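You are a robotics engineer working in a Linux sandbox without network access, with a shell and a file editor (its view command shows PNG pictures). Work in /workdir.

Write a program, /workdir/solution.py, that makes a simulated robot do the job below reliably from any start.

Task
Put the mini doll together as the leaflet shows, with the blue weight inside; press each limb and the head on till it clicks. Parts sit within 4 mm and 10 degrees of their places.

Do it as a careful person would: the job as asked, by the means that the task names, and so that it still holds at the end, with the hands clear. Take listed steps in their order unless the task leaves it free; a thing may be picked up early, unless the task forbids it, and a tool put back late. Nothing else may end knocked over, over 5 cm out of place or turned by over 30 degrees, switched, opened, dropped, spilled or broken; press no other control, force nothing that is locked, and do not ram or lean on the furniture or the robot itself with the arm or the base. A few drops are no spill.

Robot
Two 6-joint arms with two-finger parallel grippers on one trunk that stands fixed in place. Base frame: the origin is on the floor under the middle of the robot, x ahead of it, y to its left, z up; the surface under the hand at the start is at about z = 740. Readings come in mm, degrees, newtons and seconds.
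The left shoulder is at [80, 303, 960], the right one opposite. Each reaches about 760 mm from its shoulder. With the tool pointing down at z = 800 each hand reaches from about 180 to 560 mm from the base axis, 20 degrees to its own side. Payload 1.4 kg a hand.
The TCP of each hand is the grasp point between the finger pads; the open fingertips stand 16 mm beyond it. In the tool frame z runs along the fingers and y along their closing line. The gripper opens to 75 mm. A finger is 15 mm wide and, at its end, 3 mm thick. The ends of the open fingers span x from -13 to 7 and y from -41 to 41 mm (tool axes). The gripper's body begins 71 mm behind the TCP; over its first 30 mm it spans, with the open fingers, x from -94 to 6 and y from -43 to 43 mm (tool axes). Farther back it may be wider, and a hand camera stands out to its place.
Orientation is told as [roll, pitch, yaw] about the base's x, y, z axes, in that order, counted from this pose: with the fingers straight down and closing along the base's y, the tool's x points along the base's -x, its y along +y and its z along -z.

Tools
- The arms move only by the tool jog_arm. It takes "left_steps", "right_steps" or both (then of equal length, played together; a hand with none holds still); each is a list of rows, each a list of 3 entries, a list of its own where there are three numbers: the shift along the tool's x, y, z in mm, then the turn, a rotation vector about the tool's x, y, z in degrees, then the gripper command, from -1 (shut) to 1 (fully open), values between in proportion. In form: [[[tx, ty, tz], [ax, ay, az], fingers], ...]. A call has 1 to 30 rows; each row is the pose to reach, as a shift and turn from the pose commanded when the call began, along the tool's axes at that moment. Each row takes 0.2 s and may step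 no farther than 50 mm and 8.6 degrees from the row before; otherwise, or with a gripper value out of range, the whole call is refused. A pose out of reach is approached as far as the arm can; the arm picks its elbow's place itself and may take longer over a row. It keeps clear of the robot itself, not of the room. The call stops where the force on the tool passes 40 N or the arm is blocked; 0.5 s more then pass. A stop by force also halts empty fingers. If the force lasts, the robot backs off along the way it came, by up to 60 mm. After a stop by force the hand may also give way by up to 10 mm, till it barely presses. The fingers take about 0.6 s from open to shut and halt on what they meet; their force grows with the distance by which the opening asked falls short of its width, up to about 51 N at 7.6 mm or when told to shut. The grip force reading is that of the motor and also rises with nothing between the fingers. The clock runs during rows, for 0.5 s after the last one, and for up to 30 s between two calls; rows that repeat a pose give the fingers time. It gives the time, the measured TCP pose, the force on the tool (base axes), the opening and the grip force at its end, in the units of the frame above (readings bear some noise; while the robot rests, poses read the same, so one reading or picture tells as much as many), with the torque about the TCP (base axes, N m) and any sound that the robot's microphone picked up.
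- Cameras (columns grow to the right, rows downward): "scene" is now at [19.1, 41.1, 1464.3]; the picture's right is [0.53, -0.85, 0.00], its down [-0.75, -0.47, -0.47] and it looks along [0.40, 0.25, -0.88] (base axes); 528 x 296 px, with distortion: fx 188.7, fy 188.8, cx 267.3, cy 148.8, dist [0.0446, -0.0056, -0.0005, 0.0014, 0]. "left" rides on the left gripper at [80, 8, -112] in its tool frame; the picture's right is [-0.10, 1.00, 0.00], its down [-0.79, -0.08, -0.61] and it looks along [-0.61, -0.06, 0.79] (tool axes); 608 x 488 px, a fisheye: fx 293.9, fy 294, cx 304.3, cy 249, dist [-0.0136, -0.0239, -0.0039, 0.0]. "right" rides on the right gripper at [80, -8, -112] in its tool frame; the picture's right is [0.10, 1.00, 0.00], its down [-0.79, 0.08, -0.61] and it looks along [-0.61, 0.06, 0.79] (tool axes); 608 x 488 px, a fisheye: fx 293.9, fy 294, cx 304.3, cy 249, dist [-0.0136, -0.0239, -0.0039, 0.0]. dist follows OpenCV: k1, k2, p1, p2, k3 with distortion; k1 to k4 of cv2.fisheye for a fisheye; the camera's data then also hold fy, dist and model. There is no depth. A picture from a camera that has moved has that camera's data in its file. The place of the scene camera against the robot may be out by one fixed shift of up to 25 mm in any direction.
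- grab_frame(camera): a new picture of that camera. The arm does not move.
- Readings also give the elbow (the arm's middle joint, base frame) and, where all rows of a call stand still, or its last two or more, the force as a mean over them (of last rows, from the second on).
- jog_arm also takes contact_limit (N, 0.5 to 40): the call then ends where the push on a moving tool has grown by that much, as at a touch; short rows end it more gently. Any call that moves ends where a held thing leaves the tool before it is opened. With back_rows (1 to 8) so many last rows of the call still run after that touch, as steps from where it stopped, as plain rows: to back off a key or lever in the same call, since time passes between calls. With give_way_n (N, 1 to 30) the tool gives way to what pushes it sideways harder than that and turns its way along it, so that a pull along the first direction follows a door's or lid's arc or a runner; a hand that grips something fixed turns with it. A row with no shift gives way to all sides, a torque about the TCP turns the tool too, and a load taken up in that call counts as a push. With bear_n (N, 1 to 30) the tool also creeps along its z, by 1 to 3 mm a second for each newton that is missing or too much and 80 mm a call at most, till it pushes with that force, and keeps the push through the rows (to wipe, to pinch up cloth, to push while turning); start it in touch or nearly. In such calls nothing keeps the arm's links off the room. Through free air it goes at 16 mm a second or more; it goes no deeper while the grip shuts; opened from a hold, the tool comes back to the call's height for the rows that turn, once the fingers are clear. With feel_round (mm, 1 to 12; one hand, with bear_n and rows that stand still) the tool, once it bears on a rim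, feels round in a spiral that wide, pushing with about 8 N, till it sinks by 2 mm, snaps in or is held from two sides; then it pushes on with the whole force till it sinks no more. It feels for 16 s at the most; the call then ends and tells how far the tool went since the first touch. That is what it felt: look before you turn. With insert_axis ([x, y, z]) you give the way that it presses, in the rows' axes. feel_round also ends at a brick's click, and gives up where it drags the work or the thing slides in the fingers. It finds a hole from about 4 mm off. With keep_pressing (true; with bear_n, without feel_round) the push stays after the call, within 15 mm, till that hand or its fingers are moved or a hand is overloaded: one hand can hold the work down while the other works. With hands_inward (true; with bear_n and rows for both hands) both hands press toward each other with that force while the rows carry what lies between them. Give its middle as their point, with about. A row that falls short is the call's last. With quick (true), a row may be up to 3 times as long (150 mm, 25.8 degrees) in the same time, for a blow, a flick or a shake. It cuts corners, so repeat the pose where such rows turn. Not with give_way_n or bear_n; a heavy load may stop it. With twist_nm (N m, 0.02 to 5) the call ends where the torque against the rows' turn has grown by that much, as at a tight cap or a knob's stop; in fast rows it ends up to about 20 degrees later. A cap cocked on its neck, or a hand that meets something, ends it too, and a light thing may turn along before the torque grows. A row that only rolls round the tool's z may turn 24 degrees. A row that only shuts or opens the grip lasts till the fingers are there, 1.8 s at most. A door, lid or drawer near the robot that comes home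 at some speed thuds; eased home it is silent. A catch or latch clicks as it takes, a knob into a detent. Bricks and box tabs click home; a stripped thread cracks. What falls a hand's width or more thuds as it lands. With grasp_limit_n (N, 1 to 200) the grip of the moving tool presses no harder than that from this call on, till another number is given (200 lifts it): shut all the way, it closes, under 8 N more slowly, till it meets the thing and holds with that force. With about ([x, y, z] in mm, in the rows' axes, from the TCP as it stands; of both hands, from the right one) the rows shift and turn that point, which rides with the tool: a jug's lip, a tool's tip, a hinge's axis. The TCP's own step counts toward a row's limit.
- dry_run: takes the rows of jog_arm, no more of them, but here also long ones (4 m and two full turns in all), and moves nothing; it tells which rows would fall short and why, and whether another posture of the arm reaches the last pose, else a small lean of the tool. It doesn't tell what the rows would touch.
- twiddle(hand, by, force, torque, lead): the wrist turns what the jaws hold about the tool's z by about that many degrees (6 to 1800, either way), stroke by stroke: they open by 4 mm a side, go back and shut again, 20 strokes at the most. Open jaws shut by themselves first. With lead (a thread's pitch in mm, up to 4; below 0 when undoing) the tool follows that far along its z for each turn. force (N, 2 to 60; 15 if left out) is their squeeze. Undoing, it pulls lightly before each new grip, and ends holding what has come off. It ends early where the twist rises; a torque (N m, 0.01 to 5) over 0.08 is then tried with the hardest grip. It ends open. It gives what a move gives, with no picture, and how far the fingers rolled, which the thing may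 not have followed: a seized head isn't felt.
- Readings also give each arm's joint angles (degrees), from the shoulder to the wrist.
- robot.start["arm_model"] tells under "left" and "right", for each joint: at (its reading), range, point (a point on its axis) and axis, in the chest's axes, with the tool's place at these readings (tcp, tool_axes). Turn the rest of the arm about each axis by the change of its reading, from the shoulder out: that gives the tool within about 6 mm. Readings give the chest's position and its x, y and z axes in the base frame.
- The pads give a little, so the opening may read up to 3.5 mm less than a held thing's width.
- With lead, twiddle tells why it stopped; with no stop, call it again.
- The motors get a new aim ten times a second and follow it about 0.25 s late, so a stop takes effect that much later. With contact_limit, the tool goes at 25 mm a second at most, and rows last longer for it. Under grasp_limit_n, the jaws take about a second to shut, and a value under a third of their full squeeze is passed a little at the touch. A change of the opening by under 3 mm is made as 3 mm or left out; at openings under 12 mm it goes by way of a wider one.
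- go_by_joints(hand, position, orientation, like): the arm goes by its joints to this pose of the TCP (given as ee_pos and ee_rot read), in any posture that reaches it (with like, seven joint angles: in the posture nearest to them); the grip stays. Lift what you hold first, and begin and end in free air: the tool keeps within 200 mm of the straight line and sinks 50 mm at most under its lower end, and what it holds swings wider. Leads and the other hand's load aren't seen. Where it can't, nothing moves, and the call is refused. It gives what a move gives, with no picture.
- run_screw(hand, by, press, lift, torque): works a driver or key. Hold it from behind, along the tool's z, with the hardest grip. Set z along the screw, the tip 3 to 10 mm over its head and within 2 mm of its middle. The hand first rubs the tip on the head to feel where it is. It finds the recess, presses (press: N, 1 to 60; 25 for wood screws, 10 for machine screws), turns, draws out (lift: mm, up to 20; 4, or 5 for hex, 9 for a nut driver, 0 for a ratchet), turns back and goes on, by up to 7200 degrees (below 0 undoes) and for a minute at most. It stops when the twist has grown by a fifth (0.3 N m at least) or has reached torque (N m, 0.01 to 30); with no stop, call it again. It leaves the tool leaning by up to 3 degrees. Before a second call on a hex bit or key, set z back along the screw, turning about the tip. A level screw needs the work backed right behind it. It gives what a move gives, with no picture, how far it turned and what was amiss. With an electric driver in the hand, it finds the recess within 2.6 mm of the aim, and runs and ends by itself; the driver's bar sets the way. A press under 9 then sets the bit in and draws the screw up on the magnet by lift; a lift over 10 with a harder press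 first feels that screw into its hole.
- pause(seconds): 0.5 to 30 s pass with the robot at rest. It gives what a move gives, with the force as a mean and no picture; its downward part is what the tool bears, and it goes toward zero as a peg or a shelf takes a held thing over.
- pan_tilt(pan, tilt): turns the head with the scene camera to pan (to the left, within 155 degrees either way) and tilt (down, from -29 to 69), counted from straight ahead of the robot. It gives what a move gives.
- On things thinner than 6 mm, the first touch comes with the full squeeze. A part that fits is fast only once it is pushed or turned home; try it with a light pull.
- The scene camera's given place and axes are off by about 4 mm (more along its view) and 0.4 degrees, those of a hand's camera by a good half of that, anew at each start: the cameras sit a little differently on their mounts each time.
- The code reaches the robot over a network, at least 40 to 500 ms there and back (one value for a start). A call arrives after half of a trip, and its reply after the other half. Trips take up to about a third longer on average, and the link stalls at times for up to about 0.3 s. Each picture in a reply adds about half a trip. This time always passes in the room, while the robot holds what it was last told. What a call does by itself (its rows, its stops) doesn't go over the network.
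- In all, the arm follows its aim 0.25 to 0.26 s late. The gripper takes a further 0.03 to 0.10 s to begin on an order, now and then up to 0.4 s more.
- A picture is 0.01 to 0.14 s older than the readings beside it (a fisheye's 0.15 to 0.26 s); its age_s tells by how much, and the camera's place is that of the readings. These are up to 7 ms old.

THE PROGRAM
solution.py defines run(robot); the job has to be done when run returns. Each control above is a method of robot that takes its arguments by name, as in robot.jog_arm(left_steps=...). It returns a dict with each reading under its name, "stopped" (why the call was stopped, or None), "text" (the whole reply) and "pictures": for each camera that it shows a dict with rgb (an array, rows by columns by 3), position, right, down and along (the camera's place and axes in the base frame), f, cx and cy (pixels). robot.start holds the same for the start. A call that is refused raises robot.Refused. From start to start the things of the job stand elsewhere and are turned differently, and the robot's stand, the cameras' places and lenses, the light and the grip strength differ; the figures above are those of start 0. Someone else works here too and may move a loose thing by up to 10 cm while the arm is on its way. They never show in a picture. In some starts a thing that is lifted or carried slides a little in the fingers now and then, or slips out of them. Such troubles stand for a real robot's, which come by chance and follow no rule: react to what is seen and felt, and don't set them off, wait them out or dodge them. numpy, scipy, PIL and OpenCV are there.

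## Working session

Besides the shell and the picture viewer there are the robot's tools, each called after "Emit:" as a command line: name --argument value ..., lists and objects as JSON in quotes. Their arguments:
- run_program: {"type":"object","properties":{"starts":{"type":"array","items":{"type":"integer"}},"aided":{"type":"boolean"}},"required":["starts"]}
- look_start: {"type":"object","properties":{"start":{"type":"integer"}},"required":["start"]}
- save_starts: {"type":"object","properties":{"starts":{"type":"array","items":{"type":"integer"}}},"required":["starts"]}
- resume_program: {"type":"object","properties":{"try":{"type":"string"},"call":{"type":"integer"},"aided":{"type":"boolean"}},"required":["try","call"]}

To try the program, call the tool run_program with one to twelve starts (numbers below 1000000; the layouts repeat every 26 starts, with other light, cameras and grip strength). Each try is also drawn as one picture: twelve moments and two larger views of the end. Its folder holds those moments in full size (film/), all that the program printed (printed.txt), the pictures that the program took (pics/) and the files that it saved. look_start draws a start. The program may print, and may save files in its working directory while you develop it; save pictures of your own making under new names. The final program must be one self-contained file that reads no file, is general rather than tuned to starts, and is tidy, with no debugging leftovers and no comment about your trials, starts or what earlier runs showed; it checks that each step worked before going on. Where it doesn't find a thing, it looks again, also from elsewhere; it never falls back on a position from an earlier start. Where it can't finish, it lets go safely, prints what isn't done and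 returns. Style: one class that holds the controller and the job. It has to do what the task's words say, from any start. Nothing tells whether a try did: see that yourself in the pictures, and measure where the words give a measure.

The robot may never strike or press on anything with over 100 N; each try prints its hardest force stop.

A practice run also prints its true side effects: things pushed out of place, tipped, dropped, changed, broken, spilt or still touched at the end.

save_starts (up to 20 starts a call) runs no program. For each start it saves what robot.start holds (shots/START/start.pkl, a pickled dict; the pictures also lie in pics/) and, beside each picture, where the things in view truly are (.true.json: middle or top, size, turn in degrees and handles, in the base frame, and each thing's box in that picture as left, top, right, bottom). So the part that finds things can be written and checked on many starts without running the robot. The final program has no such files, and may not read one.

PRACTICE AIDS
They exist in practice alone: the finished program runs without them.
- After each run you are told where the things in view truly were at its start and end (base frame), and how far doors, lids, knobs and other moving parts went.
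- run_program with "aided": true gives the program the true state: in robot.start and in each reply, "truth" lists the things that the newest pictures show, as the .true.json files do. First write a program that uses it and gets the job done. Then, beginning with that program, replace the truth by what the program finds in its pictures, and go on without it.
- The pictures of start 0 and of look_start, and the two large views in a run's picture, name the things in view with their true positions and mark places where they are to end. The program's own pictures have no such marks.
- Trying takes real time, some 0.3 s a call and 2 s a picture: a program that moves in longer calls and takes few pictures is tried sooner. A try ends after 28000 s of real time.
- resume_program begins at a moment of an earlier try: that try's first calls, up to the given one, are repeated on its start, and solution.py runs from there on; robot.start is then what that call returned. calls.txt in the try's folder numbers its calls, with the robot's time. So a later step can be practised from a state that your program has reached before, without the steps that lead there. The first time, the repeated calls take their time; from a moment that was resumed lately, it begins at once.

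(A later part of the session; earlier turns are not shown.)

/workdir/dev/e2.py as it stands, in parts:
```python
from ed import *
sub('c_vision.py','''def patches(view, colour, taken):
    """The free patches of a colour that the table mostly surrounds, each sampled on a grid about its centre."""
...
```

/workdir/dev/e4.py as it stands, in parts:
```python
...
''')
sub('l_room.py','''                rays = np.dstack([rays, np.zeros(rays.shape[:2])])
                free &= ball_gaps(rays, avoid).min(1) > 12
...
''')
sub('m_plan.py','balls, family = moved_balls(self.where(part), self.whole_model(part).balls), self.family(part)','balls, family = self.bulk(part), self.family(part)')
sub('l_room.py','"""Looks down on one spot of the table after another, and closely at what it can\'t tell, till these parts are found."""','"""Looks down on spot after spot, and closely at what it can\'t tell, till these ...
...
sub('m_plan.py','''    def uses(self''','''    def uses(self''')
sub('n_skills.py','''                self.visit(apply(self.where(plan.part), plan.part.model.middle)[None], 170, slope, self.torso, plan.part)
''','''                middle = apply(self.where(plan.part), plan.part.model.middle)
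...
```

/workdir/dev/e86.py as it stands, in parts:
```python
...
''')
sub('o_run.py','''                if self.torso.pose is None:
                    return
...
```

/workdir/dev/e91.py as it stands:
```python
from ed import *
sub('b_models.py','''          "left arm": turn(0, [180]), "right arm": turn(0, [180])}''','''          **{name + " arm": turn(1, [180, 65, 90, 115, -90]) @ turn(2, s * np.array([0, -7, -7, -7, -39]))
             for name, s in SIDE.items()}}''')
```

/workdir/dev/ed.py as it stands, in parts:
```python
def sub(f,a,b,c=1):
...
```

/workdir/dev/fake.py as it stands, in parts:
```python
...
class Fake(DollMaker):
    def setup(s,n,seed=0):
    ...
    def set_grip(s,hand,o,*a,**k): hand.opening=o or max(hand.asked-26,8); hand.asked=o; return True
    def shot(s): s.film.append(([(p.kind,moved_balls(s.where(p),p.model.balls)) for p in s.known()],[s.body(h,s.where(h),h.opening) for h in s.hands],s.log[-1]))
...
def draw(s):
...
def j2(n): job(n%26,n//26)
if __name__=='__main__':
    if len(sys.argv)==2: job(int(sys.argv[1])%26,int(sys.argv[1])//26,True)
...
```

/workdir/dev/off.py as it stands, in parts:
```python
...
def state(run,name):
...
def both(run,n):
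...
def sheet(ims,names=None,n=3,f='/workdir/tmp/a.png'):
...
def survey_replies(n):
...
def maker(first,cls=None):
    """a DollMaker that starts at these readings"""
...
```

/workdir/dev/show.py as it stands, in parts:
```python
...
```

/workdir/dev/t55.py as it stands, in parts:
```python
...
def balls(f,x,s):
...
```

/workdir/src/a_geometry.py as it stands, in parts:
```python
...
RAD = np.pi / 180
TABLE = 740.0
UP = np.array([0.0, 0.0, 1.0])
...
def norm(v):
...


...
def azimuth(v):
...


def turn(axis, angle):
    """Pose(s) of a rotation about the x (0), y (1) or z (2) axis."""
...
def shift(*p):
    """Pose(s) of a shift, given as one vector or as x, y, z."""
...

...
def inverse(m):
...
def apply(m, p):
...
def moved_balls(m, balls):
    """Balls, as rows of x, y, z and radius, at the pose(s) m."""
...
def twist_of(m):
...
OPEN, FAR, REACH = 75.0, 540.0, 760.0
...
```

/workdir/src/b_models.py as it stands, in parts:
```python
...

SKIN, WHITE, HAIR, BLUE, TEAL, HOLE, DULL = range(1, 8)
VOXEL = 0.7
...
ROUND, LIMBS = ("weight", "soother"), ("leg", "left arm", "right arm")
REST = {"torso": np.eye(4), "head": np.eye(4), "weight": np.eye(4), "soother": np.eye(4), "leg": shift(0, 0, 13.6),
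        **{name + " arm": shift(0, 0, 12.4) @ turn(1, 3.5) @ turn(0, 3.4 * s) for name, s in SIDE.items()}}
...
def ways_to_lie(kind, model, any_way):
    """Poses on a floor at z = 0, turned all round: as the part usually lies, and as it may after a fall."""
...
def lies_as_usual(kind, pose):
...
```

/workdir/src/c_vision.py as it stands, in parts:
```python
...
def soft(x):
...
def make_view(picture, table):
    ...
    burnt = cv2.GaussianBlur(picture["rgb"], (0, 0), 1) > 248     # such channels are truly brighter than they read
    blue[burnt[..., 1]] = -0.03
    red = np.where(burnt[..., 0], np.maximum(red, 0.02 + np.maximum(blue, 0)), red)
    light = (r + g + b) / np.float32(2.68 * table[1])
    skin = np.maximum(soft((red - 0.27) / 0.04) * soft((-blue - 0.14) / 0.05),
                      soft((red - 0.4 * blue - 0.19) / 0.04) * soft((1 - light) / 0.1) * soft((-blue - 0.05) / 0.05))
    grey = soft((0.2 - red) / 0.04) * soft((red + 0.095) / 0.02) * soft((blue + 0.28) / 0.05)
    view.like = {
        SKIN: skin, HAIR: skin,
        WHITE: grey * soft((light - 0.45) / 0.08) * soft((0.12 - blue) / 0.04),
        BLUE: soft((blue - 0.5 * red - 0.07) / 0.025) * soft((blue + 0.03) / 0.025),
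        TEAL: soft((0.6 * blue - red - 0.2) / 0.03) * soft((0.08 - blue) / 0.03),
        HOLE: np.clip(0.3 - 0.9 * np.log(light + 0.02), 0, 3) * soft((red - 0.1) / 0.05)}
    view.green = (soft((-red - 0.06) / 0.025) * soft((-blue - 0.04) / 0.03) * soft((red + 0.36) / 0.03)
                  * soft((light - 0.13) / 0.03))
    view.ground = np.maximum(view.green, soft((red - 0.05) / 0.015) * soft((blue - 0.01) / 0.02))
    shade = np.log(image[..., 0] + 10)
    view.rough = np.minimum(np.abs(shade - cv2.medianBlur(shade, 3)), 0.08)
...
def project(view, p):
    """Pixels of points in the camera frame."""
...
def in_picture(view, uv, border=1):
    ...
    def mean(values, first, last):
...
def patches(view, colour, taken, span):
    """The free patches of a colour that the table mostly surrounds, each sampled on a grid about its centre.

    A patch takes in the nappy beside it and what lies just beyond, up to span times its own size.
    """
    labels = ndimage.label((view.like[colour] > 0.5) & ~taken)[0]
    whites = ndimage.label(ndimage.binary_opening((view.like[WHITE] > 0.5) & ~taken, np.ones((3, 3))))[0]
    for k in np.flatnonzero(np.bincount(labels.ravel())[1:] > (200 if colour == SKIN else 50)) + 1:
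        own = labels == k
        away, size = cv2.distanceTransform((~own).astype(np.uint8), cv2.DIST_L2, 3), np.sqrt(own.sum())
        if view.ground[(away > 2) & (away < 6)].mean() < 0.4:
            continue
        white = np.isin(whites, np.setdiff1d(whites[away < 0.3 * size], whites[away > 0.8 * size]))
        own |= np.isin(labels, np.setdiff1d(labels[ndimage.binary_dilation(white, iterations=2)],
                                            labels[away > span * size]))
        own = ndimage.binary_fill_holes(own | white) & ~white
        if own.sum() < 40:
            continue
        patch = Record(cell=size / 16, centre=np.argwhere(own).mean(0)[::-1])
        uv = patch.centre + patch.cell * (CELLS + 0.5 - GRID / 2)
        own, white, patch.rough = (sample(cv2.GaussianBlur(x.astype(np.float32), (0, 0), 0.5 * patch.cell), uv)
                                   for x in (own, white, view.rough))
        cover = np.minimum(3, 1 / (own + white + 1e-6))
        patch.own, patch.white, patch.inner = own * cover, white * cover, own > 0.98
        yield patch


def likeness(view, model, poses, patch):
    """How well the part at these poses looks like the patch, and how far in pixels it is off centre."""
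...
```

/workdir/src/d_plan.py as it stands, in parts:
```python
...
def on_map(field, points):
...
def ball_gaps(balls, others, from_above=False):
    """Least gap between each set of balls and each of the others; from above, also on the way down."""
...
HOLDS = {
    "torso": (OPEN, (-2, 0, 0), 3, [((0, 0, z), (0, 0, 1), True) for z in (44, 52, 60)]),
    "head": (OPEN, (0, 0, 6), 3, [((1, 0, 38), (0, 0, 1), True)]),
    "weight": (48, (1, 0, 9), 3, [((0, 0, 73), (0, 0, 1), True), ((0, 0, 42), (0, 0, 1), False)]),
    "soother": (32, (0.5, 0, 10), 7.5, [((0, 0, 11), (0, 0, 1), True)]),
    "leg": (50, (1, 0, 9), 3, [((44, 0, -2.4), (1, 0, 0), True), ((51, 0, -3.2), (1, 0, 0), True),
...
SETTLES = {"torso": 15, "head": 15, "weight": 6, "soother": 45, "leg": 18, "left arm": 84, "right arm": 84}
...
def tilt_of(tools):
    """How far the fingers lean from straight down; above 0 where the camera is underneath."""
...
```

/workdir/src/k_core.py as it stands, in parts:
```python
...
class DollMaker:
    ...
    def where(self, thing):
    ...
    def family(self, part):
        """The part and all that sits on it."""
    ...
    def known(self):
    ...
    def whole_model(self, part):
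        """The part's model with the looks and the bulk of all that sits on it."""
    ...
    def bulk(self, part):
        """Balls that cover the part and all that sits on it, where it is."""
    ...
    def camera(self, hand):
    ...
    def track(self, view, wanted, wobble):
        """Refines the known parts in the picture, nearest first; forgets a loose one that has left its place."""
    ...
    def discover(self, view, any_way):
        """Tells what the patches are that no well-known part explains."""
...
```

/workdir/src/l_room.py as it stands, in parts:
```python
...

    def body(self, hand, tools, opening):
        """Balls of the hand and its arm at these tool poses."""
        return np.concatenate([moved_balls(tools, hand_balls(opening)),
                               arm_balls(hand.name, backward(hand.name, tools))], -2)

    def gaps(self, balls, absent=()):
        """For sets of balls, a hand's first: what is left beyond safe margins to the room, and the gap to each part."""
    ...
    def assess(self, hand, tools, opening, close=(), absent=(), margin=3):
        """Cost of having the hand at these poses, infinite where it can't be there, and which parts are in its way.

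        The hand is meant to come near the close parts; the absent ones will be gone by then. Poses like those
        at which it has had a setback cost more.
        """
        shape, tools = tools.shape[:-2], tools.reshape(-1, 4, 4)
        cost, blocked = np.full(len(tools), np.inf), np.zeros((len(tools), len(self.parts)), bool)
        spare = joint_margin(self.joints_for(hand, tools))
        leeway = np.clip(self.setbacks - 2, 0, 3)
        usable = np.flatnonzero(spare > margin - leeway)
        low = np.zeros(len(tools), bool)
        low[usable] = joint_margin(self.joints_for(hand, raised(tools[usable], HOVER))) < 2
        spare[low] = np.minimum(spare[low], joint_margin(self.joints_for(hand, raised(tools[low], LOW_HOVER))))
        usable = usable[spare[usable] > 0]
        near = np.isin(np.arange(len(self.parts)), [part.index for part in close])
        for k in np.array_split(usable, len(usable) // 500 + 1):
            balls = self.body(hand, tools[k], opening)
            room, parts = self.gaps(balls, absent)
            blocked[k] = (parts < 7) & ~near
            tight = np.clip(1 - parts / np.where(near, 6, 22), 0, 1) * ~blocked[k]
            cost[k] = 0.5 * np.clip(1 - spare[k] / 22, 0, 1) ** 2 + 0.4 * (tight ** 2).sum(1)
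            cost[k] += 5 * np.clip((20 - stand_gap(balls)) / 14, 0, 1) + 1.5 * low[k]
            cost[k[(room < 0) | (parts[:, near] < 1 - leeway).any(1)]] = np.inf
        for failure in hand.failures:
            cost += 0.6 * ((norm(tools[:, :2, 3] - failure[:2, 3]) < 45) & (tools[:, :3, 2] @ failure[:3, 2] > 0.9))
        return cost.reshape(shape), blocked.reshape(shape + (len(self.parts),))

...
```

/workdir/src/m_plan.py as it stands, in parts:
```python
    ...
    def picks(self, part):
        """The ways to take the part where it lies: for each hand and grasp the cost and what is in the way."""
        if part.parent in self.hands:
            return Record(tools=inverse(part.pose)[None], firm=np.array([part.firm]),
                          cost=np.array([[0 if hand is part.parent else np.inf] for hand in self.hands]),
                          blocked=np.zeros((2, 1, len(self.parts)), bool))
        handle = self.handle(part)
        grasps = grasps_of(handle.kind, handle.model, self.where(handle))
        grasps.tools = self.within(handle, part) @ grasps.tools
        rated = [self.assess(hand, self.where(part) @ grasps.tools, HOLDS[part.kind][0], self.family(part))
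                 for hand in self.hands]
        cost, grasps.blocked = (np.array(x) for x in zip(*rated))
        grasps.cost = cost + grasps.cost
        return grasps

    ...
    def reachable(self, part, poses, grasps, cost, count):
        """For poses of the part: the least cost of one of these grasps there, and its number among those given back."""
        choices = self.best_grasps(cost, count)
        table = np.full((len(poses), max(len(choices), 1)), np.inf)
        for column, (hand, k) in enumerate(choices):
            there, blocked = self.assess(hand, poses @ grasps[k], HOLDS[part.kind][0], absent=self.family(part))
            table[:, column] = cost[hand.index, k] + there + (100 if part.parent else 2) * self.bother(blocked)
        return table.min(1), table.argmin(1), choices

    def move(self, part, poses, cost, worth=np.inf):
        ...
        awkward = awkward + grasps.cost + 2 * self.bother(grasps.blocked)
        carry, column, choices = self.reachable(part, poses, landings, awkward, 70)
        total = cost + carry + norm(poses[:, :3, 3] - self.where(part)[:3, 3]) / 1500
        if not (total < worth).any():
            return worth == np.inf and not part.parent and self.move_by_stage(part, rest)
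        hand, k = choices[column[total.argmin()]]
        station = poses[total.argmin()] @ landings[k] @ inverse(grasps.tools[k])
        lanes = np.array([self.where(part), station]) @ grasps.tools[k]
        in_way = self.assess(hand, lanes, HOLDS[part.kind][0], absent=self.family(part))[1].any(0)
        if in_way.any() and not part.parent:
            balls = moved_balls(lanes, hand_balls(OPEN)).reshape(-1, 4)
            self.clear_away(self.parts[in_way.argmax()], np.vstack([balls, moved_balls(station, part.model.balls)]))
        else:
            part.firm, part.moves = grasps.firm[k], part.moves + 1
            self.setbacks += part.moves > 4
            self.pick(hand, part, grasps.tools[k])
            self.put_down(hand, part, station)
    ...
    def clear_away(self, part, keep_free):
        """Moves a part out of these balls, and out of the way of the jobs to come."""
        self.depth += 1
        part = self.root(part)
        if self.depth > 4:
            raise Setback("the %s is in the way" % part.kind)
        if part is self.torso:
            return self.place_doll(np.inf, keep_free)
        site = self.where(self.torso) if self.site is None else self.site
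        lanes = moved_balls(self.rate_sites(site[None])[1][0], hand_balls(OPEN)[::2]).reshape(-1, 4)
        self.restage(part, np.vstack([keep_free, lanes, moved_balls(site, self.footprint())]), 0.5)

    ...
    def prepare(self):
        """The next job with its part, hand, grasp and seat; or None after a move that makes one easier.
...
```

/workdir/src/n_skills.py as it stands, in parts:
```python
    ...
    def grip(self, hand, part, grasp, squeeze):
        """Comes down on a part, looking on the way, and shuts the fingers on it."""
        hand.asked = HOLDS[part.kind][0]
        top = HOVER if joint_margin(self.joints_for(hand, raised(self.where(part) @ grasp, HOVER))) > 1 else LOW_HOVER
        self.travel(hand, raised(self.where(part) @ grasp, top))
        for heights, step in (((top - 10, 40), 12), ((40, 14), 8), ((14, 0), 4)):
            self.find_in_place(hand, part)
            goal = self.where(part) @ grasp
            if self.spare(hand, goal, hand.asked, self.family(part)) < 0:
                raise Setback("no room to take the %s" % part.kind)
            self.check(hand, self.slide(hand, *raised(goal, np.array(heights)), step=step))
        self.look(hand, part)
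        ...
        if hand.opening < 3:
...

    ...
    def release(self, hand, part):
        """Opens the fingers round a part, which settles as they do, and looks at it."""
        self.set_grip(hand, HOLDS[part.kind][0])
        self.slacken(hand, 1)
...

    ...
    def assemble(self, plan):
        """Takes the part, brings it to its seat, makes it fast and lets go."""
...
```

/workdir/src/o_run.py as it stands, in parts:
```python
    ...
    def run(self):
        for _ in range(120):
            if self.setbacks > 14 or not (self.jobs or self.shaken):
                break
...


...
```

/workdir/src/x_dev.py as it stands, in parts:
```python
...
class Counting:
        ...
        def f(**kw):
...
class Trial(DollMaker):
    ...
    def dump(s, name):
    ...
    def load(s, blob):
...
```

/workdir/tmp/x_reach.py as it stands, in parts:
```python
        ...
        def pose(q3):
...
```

View /workdir/tmp/a.png

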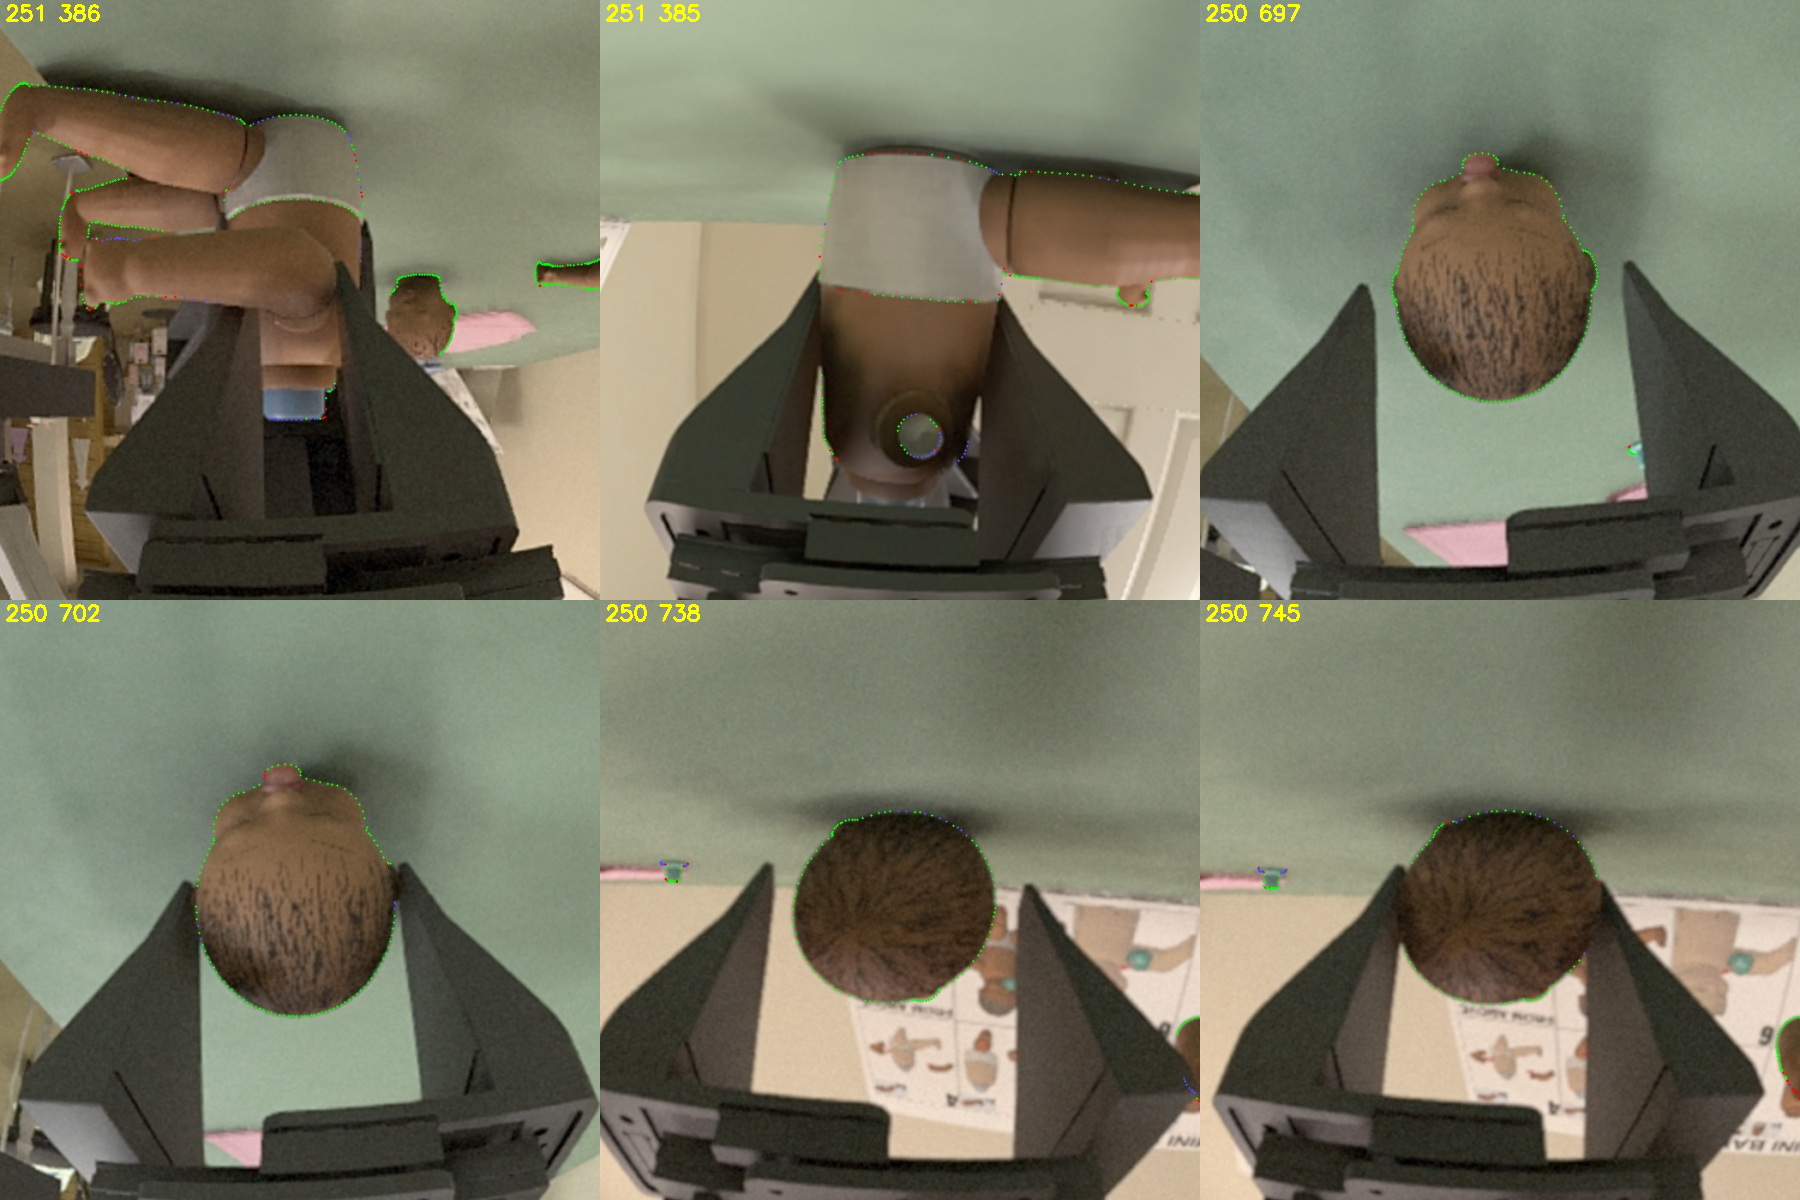

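```bash
cd /workdir/dev; export OMP_NUM_THREADS=1 OPENBLAS_NUM_THREADS=1; ls ../runs/072_start247/dbg | grep '^P' | head; cat > b1.py <<'E'
from off import *
s=state('072_start247','P0113')
for p in (s.weight,s.soother):
    g=s.picks(p); print(p.kind,twist_of(s.where(p)),len(g.tools))
    for h in s.hands:
        k=np.flatnonzero(g.cost[h.index]<np.inf)
        if not len(k): continue
        T=s.where(p)@g.tools[k]
        for op in (HOLDS[p.kind][0],HOLDS[p.kind][0]-12):
            room,parts=s.gaps(s.body(h,T,op),[p])
            o=np.argsort(-parts.min(1))[:4]
            print(h.name,op,len(k),[('%.0f'%tilt_of(T[i]),'%.0f'%azimuth(T[i,:3,1]),s.parts[parts[i].argmin()].kind,'%.1f'%parts[i].min(),[s.parts[j].kind for j in np.flatnonzero(parts[i]<7)]) for i in o])
E
python3 b1.py; sed -n '/^#749 /,/^#948 /p' ../runs/072_start250/dbg/log.txt | cut -c1-60 | tr '\n' ';' | sed 's/look //g; s/True//g' | cut -c1-3500; python3 - <<'E'
from off import *
import glob
ns=[int(f[-8:-4]) for f in sorted(glob.glob('/workdir/runs/072_start250/dbg/*.pic'))]
out=[]
for n in ns:
    if 749<n<945:
        s,v=both('072_start250',n); p=apply(inverse(s.camera(v.hand)),np.array([284,47,770.])); uv=project(v,p)
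        if in_picture(v,uv,10): out.append((n,uv.round().astype(int).tolist(),int(norm(p))))
print(out)
E
```

```text
P0037.pkl
P0074.pkl
P0113.pkl
P0117.pkl
P0119.pkl
P0121.pkl
P0123.pkl
P0125.pkl
P0127.pkl
P0129.pkl
weight [667.1  -24.51 750.    89.39 -18.67 -18.99] 96
right 48 8 [('40', '141', 'soother', '3.2', ['soother']), ('44', '141', 'soother', '3.0', ['soother']), ('48', '141', 'soother', '2.9', ['torso', 'soother']), ('40', '141', 'soother', '0.4', ['soother'])]
right 36 8 [('40', '141', 'soother', '7.5', []), ('44', '141', 'soother', '7.3', []), ('48', '141', 'torso', '6.9', ['torso']), ('40', '141', 'soother', '5.3', ['soother'])]
soother [683.79 -77.94 739.88   0.08  -0.     1.06] 432
right 32 24 [('48', '136', 'weight', '4.0', ['weight']), ('52', '136', 'weight', '3.5', ['weight']), ('48', '136', 'weight', '3.0', ['weight']), ('52', '136', 'weight', '2.5', ['weight'])]
right 20 24 [('48', '136', 'weight', '8.6', []), ('52', '136', 'weight', '8.2', []), ('48', '136', 'weight', '7.8', []), ('52', '136', 'weight', '7.4', [])]
#749 FORGET head;#755 right  !torso:0.65/21/0 leg:0.98/154/0 leg:1.0;#760 left  torso:0.74/134/0 leg:0.95/142/1 leg:0.97;#763 left  torso:0.68/379/0 weigh:0.90/97/0 right:0;#766 left  torso:0.72/294/0 weigh:0.93/65/0 leg:0.9;#769 left  torso:0.56/393/0 weigh:0.98/103/0 leg:0.;#773 left  torso:0.73/307/0 weigh:0.95/36/0 leg:0.9;#777 left  torso:0.61/330/0 weigh:0.98/100/2 leg:0.;#781 left  torso:0.75/316/1 leg:0.97/260/1 leg:0.97;#785 left  torso:0.71/185/0 weigh:0.95/35/0 leg:0.9;#789 left  torso:0.74/321/0 weigh:0.97/31/0 leg:0.9;#792 left  leg:0.97/161/0 leg:0.97/155/0 sooth:0.95;#794 left  torso:0.76/226/1 leg:0.98/185/0 leg:0.97;#800 right  torso:0.65/129/0 weigh:0.97/36/0 right:;#805 left  torso:0.58/159/1 weigh:0.98/48/1 leg:0.9;#810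 right  sooth:0.94/62/0;#814 left  torso:0.66/103/0 weigh:0.97/26/0 leg:0.9;#820 right  sooth:0.98/65/0;#826 left  torso:0.53/124/0 weigh:0.97/29/0 leg:1.0;#829 left  torso:0.64/167/0 weigh:0.90/43/0 leg:1.0;#836 right  torso:0.64/87/0 !lefta:0.86/18/0 sooth:;#839 right  sooth:0.93/95/0;#841 right  sooth:0.94/91/1;#846 right  torso:0.87/109/1 leg:1.00/203/0 leg:1.0;#849 right  torso:0.69/259/0 weigh:0.99/42/0 leg:0.;#851 right  torso:0.69/267/0 weigh:0.99/47/0 leg:0.;#854 right  torso:0.90/83/1 leg:0.96/190/0 leg:0.95;#856 right  leg:0.93/217/0 leg:0.95/198/0;#859 right  ;#863 right  ;#869 left  !torso:0.39/31/0;#874 right  sooth:0.97/61/0;#878 left  torso:0.72/105/0 leg:0.90/107/1 right:0.;#881 left  ;#887 right  ;#893 left  leg:0.83/128/0;#898 right  ;#902 right  ;Setback: not found: head;#902 RECOVER [];#910 right  torso:0.79/134/0 leg:0.98/137/0 leg:1.0;#913 right  leg:0.99/108/0 leg:1.03/67/0 right:0.97;#919 left  torso:0.75/259/0 leg:0.95/247/2 leg:0.96;#922 left  torso:0.69/244/5 weigh:0.94/40/1 leg:0.9;#925 left  torso:0.83/236/2 leg:0.98/251/0 leg:1.02;#927 left  torso:0.82/215/1 leg:1.01/179/0 leg:1.02;#933 right  torso:0.64/124/0 weigh:0.99/38/0 right:;#938 left  torso:0.59/265/2 weigh:0.99/57/1 leg:1.0;#943 FOUND head [284.  47. 776.  -1. 109.  61.] merit 0.92;#943 right  head:0.95/132/1 sooth:0.95/60/0;#946 right  torso:0.75/49/1 head:0.90/355/5 leg:1.0;#948 right  head:0.79/319/1 leg:0.94/246/0 leg:0.96;
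[(755, [433, 44], 255), (773, [119, 234], 405), (781, [347, 361], 251), (789, [309, 338], 258), (792, [263, 213], 278), (794, [169, 51], 255), (800, [320, 394], 348), (805, [558, 140], 389), (814, [189, 299], 402), (820, [332, 410], 444), (826, [221, 349], 418), (829, [322, 97], 177), (836, [334, 462], 421), (839, [516, 302], 471), (846, [315, 300], 214), (854, [307, 187], 204), (856, [300, 186], 197), (859, [393, 375], 577), (869, [208, 452], 484), (874, [436, 406], 518), (881, [197, 437], 455), (910, [441, 193], 315), (913, [480, 122], 294), (919, [356, 335], 262), (922, [295, 289], 274), (925, [330, 343], 237), (927, [170, 53], 256), (933, [321, 391], 350), (938, [469, 38], 308), (943, [496, 263], 427)]
```

```bash
cd /workdir/dev; export OMP_NUM_THREADS=1 OPENBLAS_NUM_THREADS=1; python3 show.py 072_start250 755 794 829 854 856 913
```

```text
(no output)
```

View /workdir/tmp/a.png

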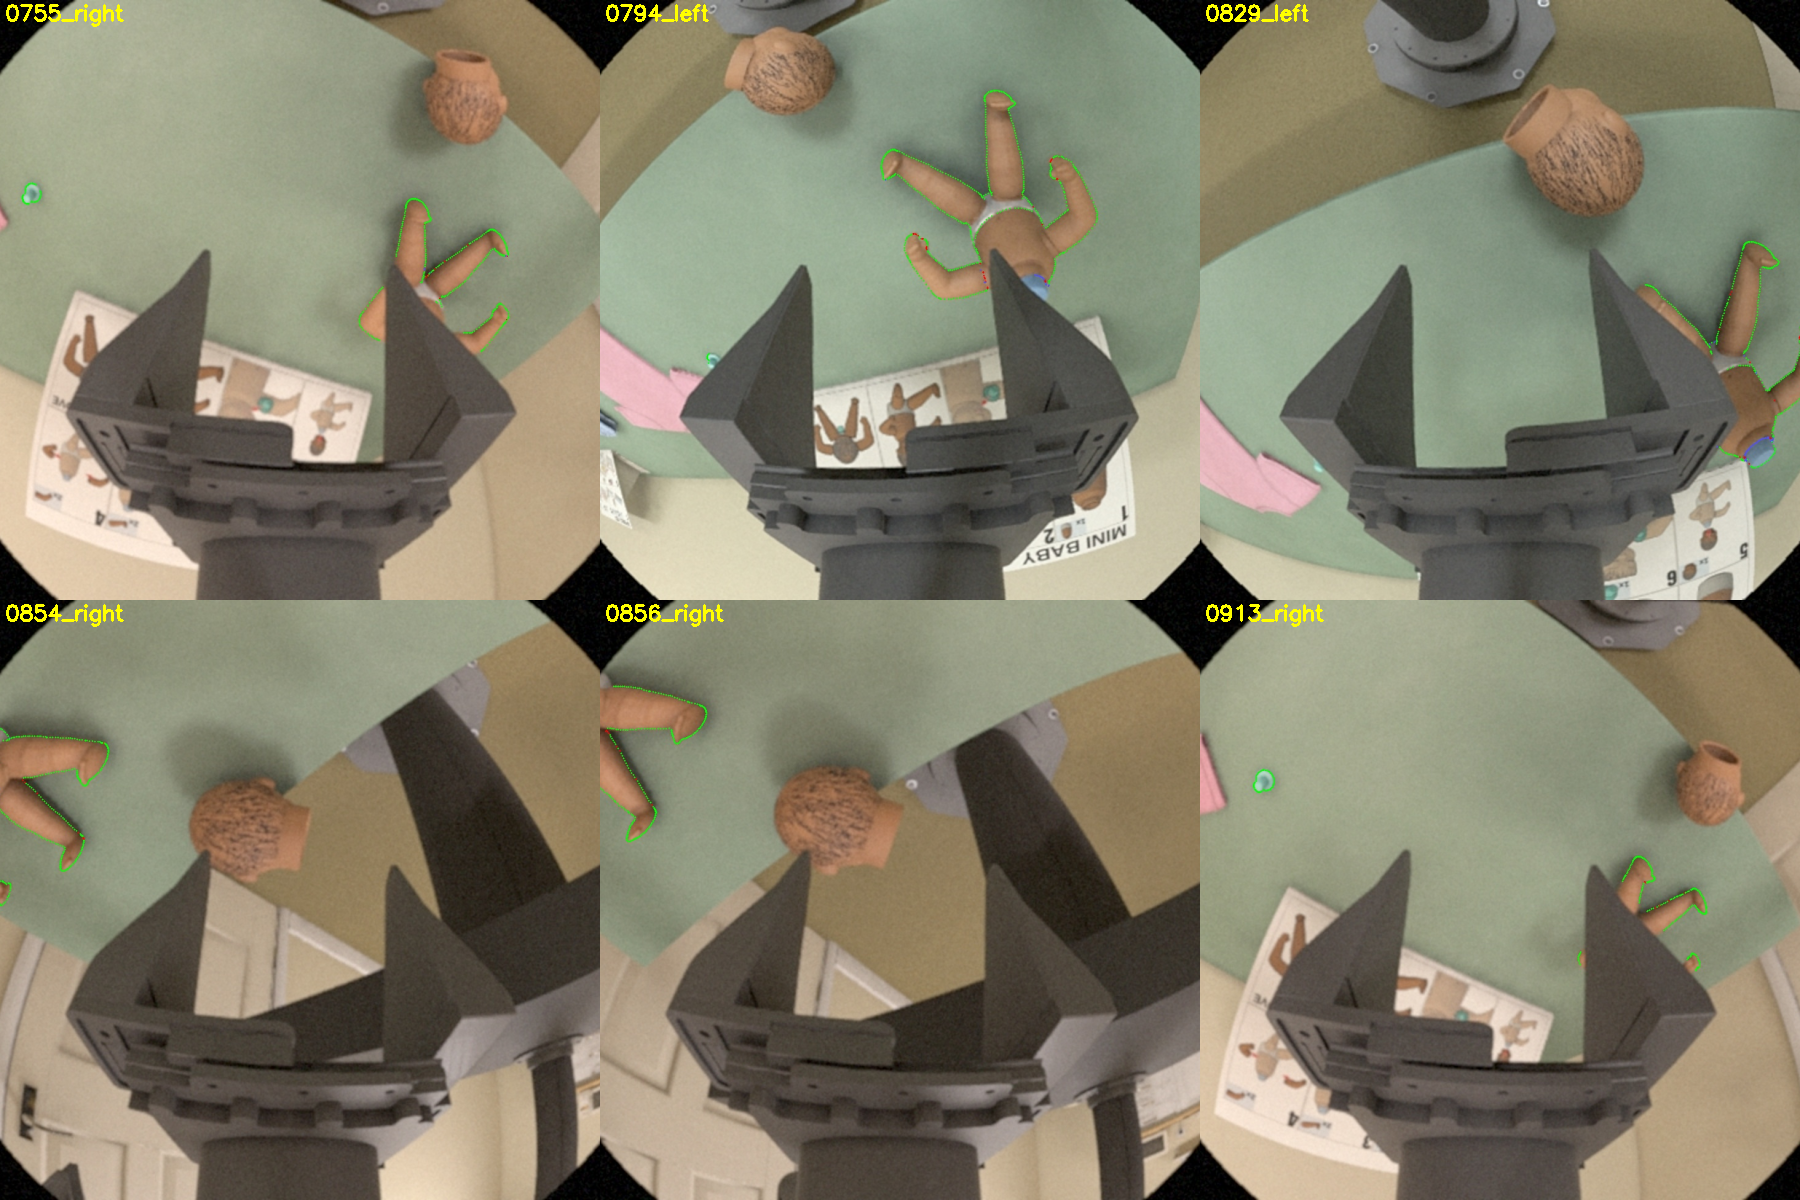

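```bash
cd /workdir/dev; export OMP_NUM_THREADS=1 OPENBLAS_NUM_THREADS=1; cat > e5.py <<'E'
from ed import *
sub('b_models.py','SKIN, WHITE, HAIR, BLUE, TEAL, HOLE, DULL = range(1, 8)','SKIN, WHITE, HAIR, BLUE, TEAL, HOLE, DULL, RUDDY = range(1, 9)')
sub('c_vision.py','''        SKIN: skin, HAIR: skin,
''','''        SKIN: skin, HAIR: skin, RUDDY: skin * soft((red + 0.3 * blue - 0.19) / 0.03),
''')
sub('c_vision.py','''    A patch takes in the nappy beside it and what lies just beyond, up to span times its own size.
''','''    A patch takes in the nappy beside it and what lies just beyond, up to span times its own size.
    At the table's edge, skin is told from the brown floor by being more ruddy.
''')
sub('c_vision.py','> (200 if colour == SKIN else 50)) + 1:','> (50 if colour in (BLUE, TEAL) else 200)) + 1:')
sub('c_vision.py','.mean() < 0.4:\n            continue\n','.mean() < (0.25 if colour == RUDDY else 0.4):\n            continue\n        taken = taken | own\n')
sub('c_vision.py','''        yield patch
''','''        yield patch
    if colour == SKIN:
        yield from patches(view, RUDDY, taken, span)
''')
# crowding
sub('l_room.py','''    def body(self, hand, tools, opening):''','''    def width(self, kind):
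        """How far the fingers open for a part: the less, the longer the chain of parts in each other's way."""
        return HOLDS[kind][0] - 2 * max(self.depth - 1, 0) * (HOLDS[kind][0] < OPEN)

    def body(self, hand, tools, opening):''')
sub('l_room.py','blocked[k] = (parts < 7) & ~near','blocked[k] = (parts < min(7, 8 - self.depth)) & ~near')
sub('m_plan.py','self.where(part) @ grasps.tools, HOLDS[part.kind][0], self.family(part))','self.where(part) @ grasps.tools, self.width(part.kind), self.family(part))')
sub('m_plan.py','poses @ grasps[k], HOLDS[part.kind][0],','poses @ grasps[k], self.width(part.kind),')
sub('m_plan.py','self.assess(hand, lanes, HOLDS[part.kind][0],','self.assess(hand, lanes, self.width(part.kind),')
sub('n_skills.py','hand.asked = HOLDS[part.kind][0]','hand.asked = self.width(part.kind)')
sub('n_skills.py','self.set_grip(hand, HOLDS[part.kind][0])','self.set_grip(hand, self.width(part.kind))')
sub('m_plan.py','if self.depth > 4:','if self.depth > 7:')
sub('o_run.py','''        for _ in range(120):
            if self.setbacks > 14 or''','''        for _ in range(200):
            if self.setbacks > 22 or''')
E
python3 e5.py; cat > r3.py <<'E'
from off import *
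ims=[]
for n in (755,794,829,854,856,913):
    s,v=both('072_start250',n); v.strays=[]
    for p in s.parts: p.fit=None
    s.track(v,[],12); s.discover(v,False); print(n,[np.round(x) for x in v.strays])
    ims.append(cv2.resize(np.dstack([v.like[RUDDY],v.like[SKIN]*.5,v.like[RUDDY]])[:,60:548]*255,(500,500)).astype(np.uint8))
sheet(ims)
E
python3 r3.py
cat > fz.py <<'E'
"""planner fuzz: a part is dropped somewhere; fz.py make | fz.py FIRST LAST"""
from fake import *
import fake,io,contextlib,copy
from multiprocessing import Pool
class Snap(Fake):
    def pick(s,hand,part,grasp):
        s.snaps.append(dict(n=s.n,part=part.index,parts=[(p.pose.copy(),p.parent.index if p.parent else None) for p in s.parts],jobs=[s.all.index(j) for j in s.jobs])); super().pick(hand,part,grasp)
def make(n):
    s=maker(survey_replies(0)[0],Snap); s.setup(n,3); s.snaps=[]; s.all=list(s.jobs)
    try:
        for i in range(24):
            if not s.jobs: break
            plan=s.prepare()
            if plan:
                s.assemble(plan)
                for p in s.parts: p.moves=0
    except Setback as e: print(n,e)
    print(n,len(s.jobs),sum('>' in l for l in s.log),flush=True)
    return s.snaps
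class Drop(Fake):
    def put_on_table(s,part):
        P=s.where(part); Q=P@inverse(REST[part.kind]); a=np.arccos(min(Q[2,2],1))/RAD
        if a<SETTLES[part.kind]+1: part.pose=shift(P[0,3],P[1,3],TABLE)@turn(2,np.arctan2(Q[1,0]-Q[0,1],Q[0,0]+Q[1,1])/RAD)@REST[part.kind]
    def forget(s,part): pass
    def find_in_place(s,hand,part): pass
    def drag(s,hand,part,lane):
        s.log.append('DRAG:'+part.kind); part.pose=shift(.7*(lane[1]-lane[0])[:3,3])@part.pose
    def rest(s): pass
def case(seed,show=False):
    r=np.random.default_rng(seed); S=[x for x in pickle.load(open('/workdir/tmp/snaps.pkl','rb')) if x['part'] or len(x['jobs'])>4]; x=S[r.integers(len(S))]
    s=maker(survey_replies(0)[0],Drop); s.setup(x['n'],seed); s.done=[None]*(7-len(x['jobs'])); s.jobs=[s.jobs[k] for k in x['jobs']]
    for p,(P,par) in zip(s.parts,x['parts']): p.pose=P; p.parent=None if par is None else s.parts[par]
    p=s.parts[x['part']]; m=s.whole_model(p); ways=ways_to_lie(p.kind,m,True); usual=ways[:1 if p.kind in ROUND else 36]; fallen=ways[len(usual):]
    if p.kind=='leg': fallen=fallen[fallen[:,2,0]<.7]
    others=np.vstack([s.bulk(q) for q in s.parts if q.parent is None and q is not p]); rolls=p.kind in ('head','weight')
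    for _ in range(999):
        W=usual if r.random()<{'weight':.1,'head':.3}.get(p.kind,.6) else fallen; W=W[r.integers(len(W))]
        a,b=s.where(p)[:3,3],s.where(s.torso)[:3,3]; c=(a+(b-a)*r.random()*(r.random()<.4)+r.normal(size=3)*(55 if rolls else 20))*(1,1,0)
        P=shift(c+TABLE*UP-apply(W,p.model.middle)*(1,1,0))@W; gap=lambda P:ball_gaps(moved_balls(P,m.balls),others).min()
        if gap(P)<0: continue
        if rolls:
            d=np.cross(P[:3,2],UP) if abs(P[2,2])<.7 else np.zeros(3); d=d*r.choice([-1,1])
            for _ in range(r.integers(100)):
                if gap(shift(d)@P)>-1: P=shift(d)@P
        if on_map(s.room.edge,apply(P,p.model.middle)[None])[0]>5: break
    p.pose=P; head='%d L%d %s%s at %d,%d gap %.0f'%(seed,x['n'],p.kind,'' if lies_as_usual(p.kind,P) else '~',*apply(P,p.model.middle)[:2],gap(P)); s.setbacks=1; t=time.time(); ok=False; s.log.append(''); s.shot()
    for i in range(40):
        if s.setbacks>12 or time.time()-t>150: break
        try:
            plan=s.prepare()
            if plan: ok=True; break
        except Setback as e:
            s.log.append('[%s]'%e); s.setbacks+=1
            for h in s.hands: h.failures.append(s.where(h))
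            if show: traceback.print_exc()
    log=[l for i,l in enumerate(s.log) if l not in s.log[max(i-1,0):i]]
    print('ok  ' if ok else 'FAIL',head,'%.0fs sb%d'%(time.time()-t,s.setbacks),' '.join(log)[:330],flush=True)
    if show: draw(s)
    return s
if __name__=='__main__':
    if sys.argv[1]=='make': pickle.dump(sum(Pool(2).map(make,range(26),1),[]),open('/workdir/tmp/snaps.pkl','wb'))
    elif sys.argv[1]=='list': Pool(2).map(case,[int(a) for a in sys.argv[2:]],1)
    elif len(sys.argv)==2: case(int(sys.argv[1]),True)
    else: Pool(2).map(case,range(int(sys.argv[1]),int(sys.argv[2])),1)
E
timeout 540 python3 fz.py make | tr '\n' ';'
```

```text
755 [array([268.,  91., 752.]), array([440., 150., 752.]), array([532., 141., 752.]), array([499., 258., 752.])]
794 [array([276., -19., 752.])]
829 [array([391.,   6., 752.]), array([ 533., -241.,  752.])]
854 []
856 []
913 [array([247.,  41., 752.]), array([427., 148., 752.])]
0 0 2;1 0 4;2 0 5;3 0 5;4 0 3;5 0 4;6 0 3;7 0 5;8 0 4;9 0 4;10 0 4;11 0 2;12 0 3;13 0 5;15 no room to set the left arm down;15 4 3;14 0 5;17 0 3;16 0 2;18 0 4;19 0 5;20 0 3;21 0 4;22 the soother has slid in the fingers;22 1 3;24 0 2;23 0 5;25 0 2;
```

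View /workdir/tmp/a.png

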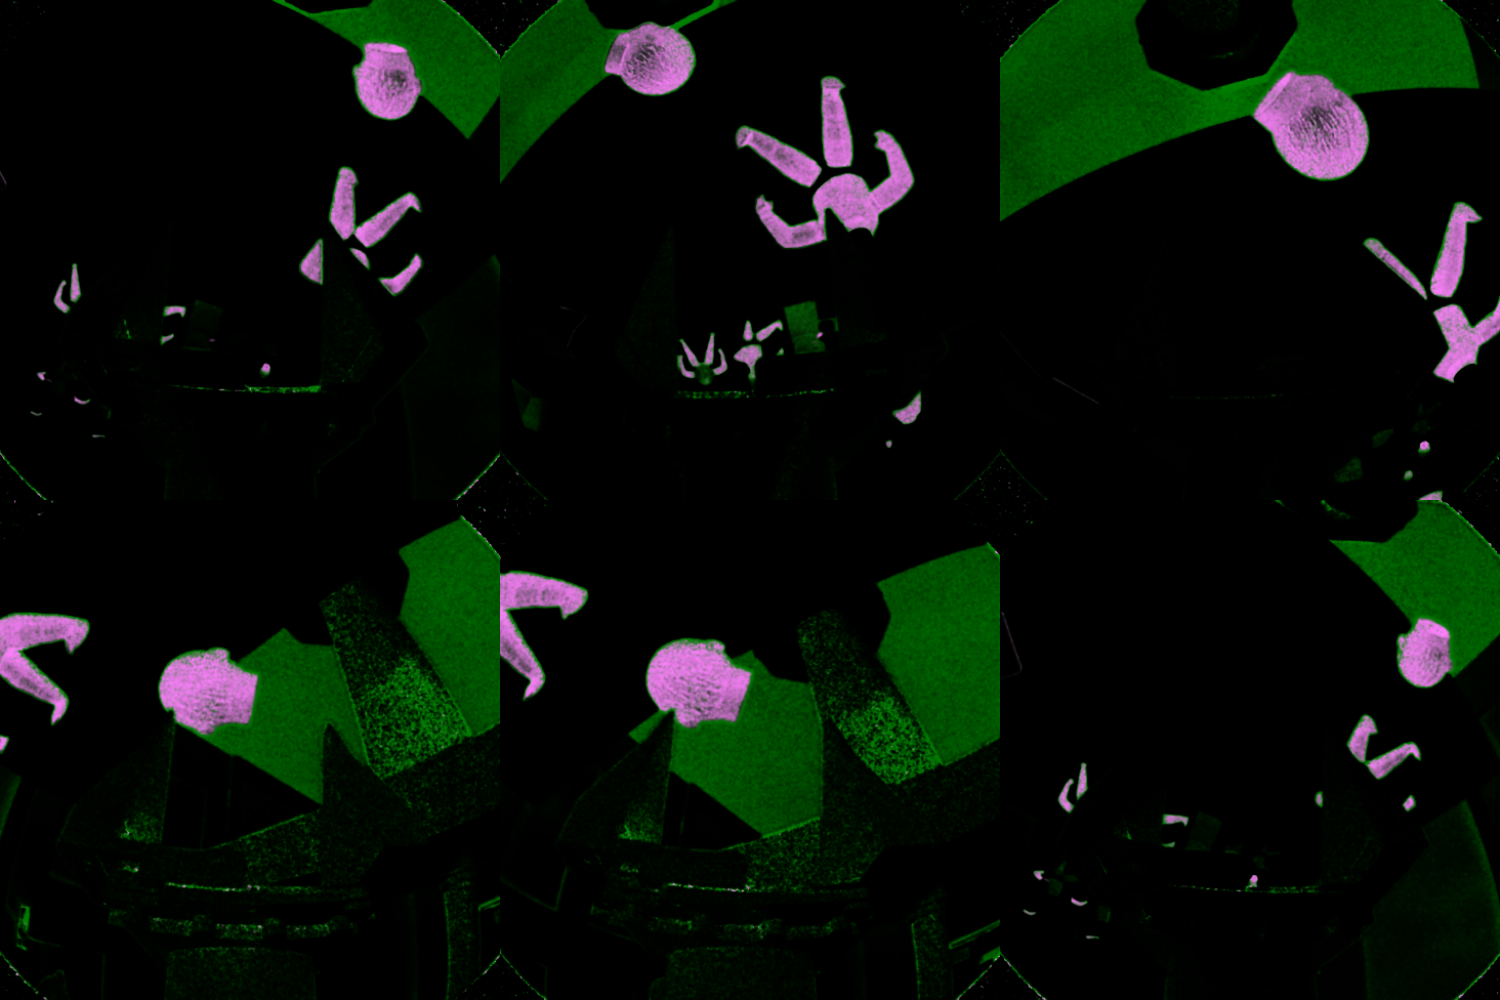

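```bash
cd /workdir/dev; export OMP_NUM_THREADS=1 OPENBLAS_NUM_THREADS=1; (timeout 1500 python3 fz.py 0 120 > ../tmp/fz0.txt 2>&1 &) ; cat > r4.py <<'E'
from off import *
import glob
for d in sorted(glob.glob('/workdir/runs/072_*')+glob.glob('/workdir/runs/069_*')+glob.glob('/workdir/runs/070_*')):
    run=d.split('/')[-1]; ns=[int(f[-8:-4]) for f in sorted(glob.glob(d+'/dbg/*.pic'))][:40:2]; sh=[]; fl=[]
    for n in ns:
        s,v=both(run,n)
        labels=ndimage.label(v.like[SKIN]>.5)[0]; size=np.bincount(labels.ravel()); share=np.bincount(labels.ravel(),(v.like[RUDDY]>.5).ravel())/size
        for p in s.known():
            if p.model.colour!=SKIN or p.parent: continue
            m=apply(inverse(s.camera(v.hand))@s.where(p),p.model.balls[0,:3] if p.index else (0,0,70)); uv=project(v,m)
            if in_picture(v,uv,20) and uv[1]<230:
                k=labels[int(uv[1]),int(uv[0])]
                if k and 200<size[k]<15000 and ((labels==k).sum()<4*(p.model.radius*294/norm(m))**2): sh.append(share[k])
        fl+=[share[k] for k in np.flatnonzero(size>15000) if k]
    print(run,len(sh),np.percentile(sh,[0,5,25,50]).round(2),'floor',np.round(np.percentile(fl,[50,90]),2) if fl else '')
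E
python3 r4.py
```

```text
069_start220 71 [0.36 0.47 0.62 0.69] floor [0.81 0.83]
069_start221 45 [0.28 0.33 0.51 0.63] floor [0.  0.6]
069_start222 47 [0.22 0.31 0.43 0.55] floor [0.01 0.19]
069_start223 48 [0.09 0.26 0.36 0.42] floor [0.01 0.32]
069_start224 57 [0.33 0.38 0.57 0.68] floor [0.   0.83]
069_start225 53 [0.12 0.15 0.3  0.37] floor [0.   0.81]
069_start226 80 [0.34 0.36 0.54 0.65] floor [0.   0.52]
069_start227 74 [0.07 0.23 0.37 0.49] floor [0.  0.2]
069_start228 46 [0.28 0.33 0.5  0.61] floor [0.   0.76]
069_start229 46 [0.09 0.16 0.27 0.35] floor [0.   0.03]
069_start230 61 [0.58 0.58 0.69 0.74] floor [0.   0.49]
069_start231 32 [0.32 0.43 0.56 0.63] floor [0.05 0.25]
070_start232 57 [0.07 0.2  0.39 0.61] floor [0.01 0.71]
070_start233 32 [0.09 0.17 0.26 0.5 ] floor [0.02 0.04]
070_start234 62 [0.24 0.33 0.59 0.68] floor [0.3  0.84]
070_start235 67 [0.   0.13 0.18 0.28] floor [0.02 0.05]
070_start236 42 [0.27 0.38 0.45 0.64] floor [0.   0.42]
070_start237 43 [0.05 0.14 0.28 0.34] floor [0. 0.]
070_start238 57 [0.32 0.4  0.58 0.68] floor [0.   0.46]
070_start239 51 [0.26 0.41 0.51 0.6 ] floor [0.03 0.2 ]
072_start240 40 [0.43 0.52 0.66 0.8 ] floor [0.04 0.84]
072_start241 49 [0.14 0.18 0.3  0.43] floor [0.02 0.77]
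072_start242 67 [0.41 0.6  0.63 0.7 ] floor [0.04 0.14]
072_start243 46 [0.08 0.15 0.27 0.36] floor [0.   0.18]
072_start244 73 [0.26 0.39 0.57 0.67] floor [0.   0.04]
072_start245 41 [0.01 0.08 0.2  0.37] floor [0.01 0.1 ]
072_start246 55 [0.23 0.26 0.39 0.52] floor [0.62 0.72]
072_start247 33 [0.29 0.38 0.53 0.69] floor [0.01 0.47]
072_start248 37 [0.15 0.3  0.51 0.58] floor [0.05 0.77]
072_start249 71 [0.03 0.2  0.28 0.35] floor [0.   0.22]
072_start250 67 [0.37 0.52 0.6  0.67] floor [0.05 0.7 ]
072_start251 55 [0.23 0.28 0.37 0.5 ] floor [0.   0.75]
```

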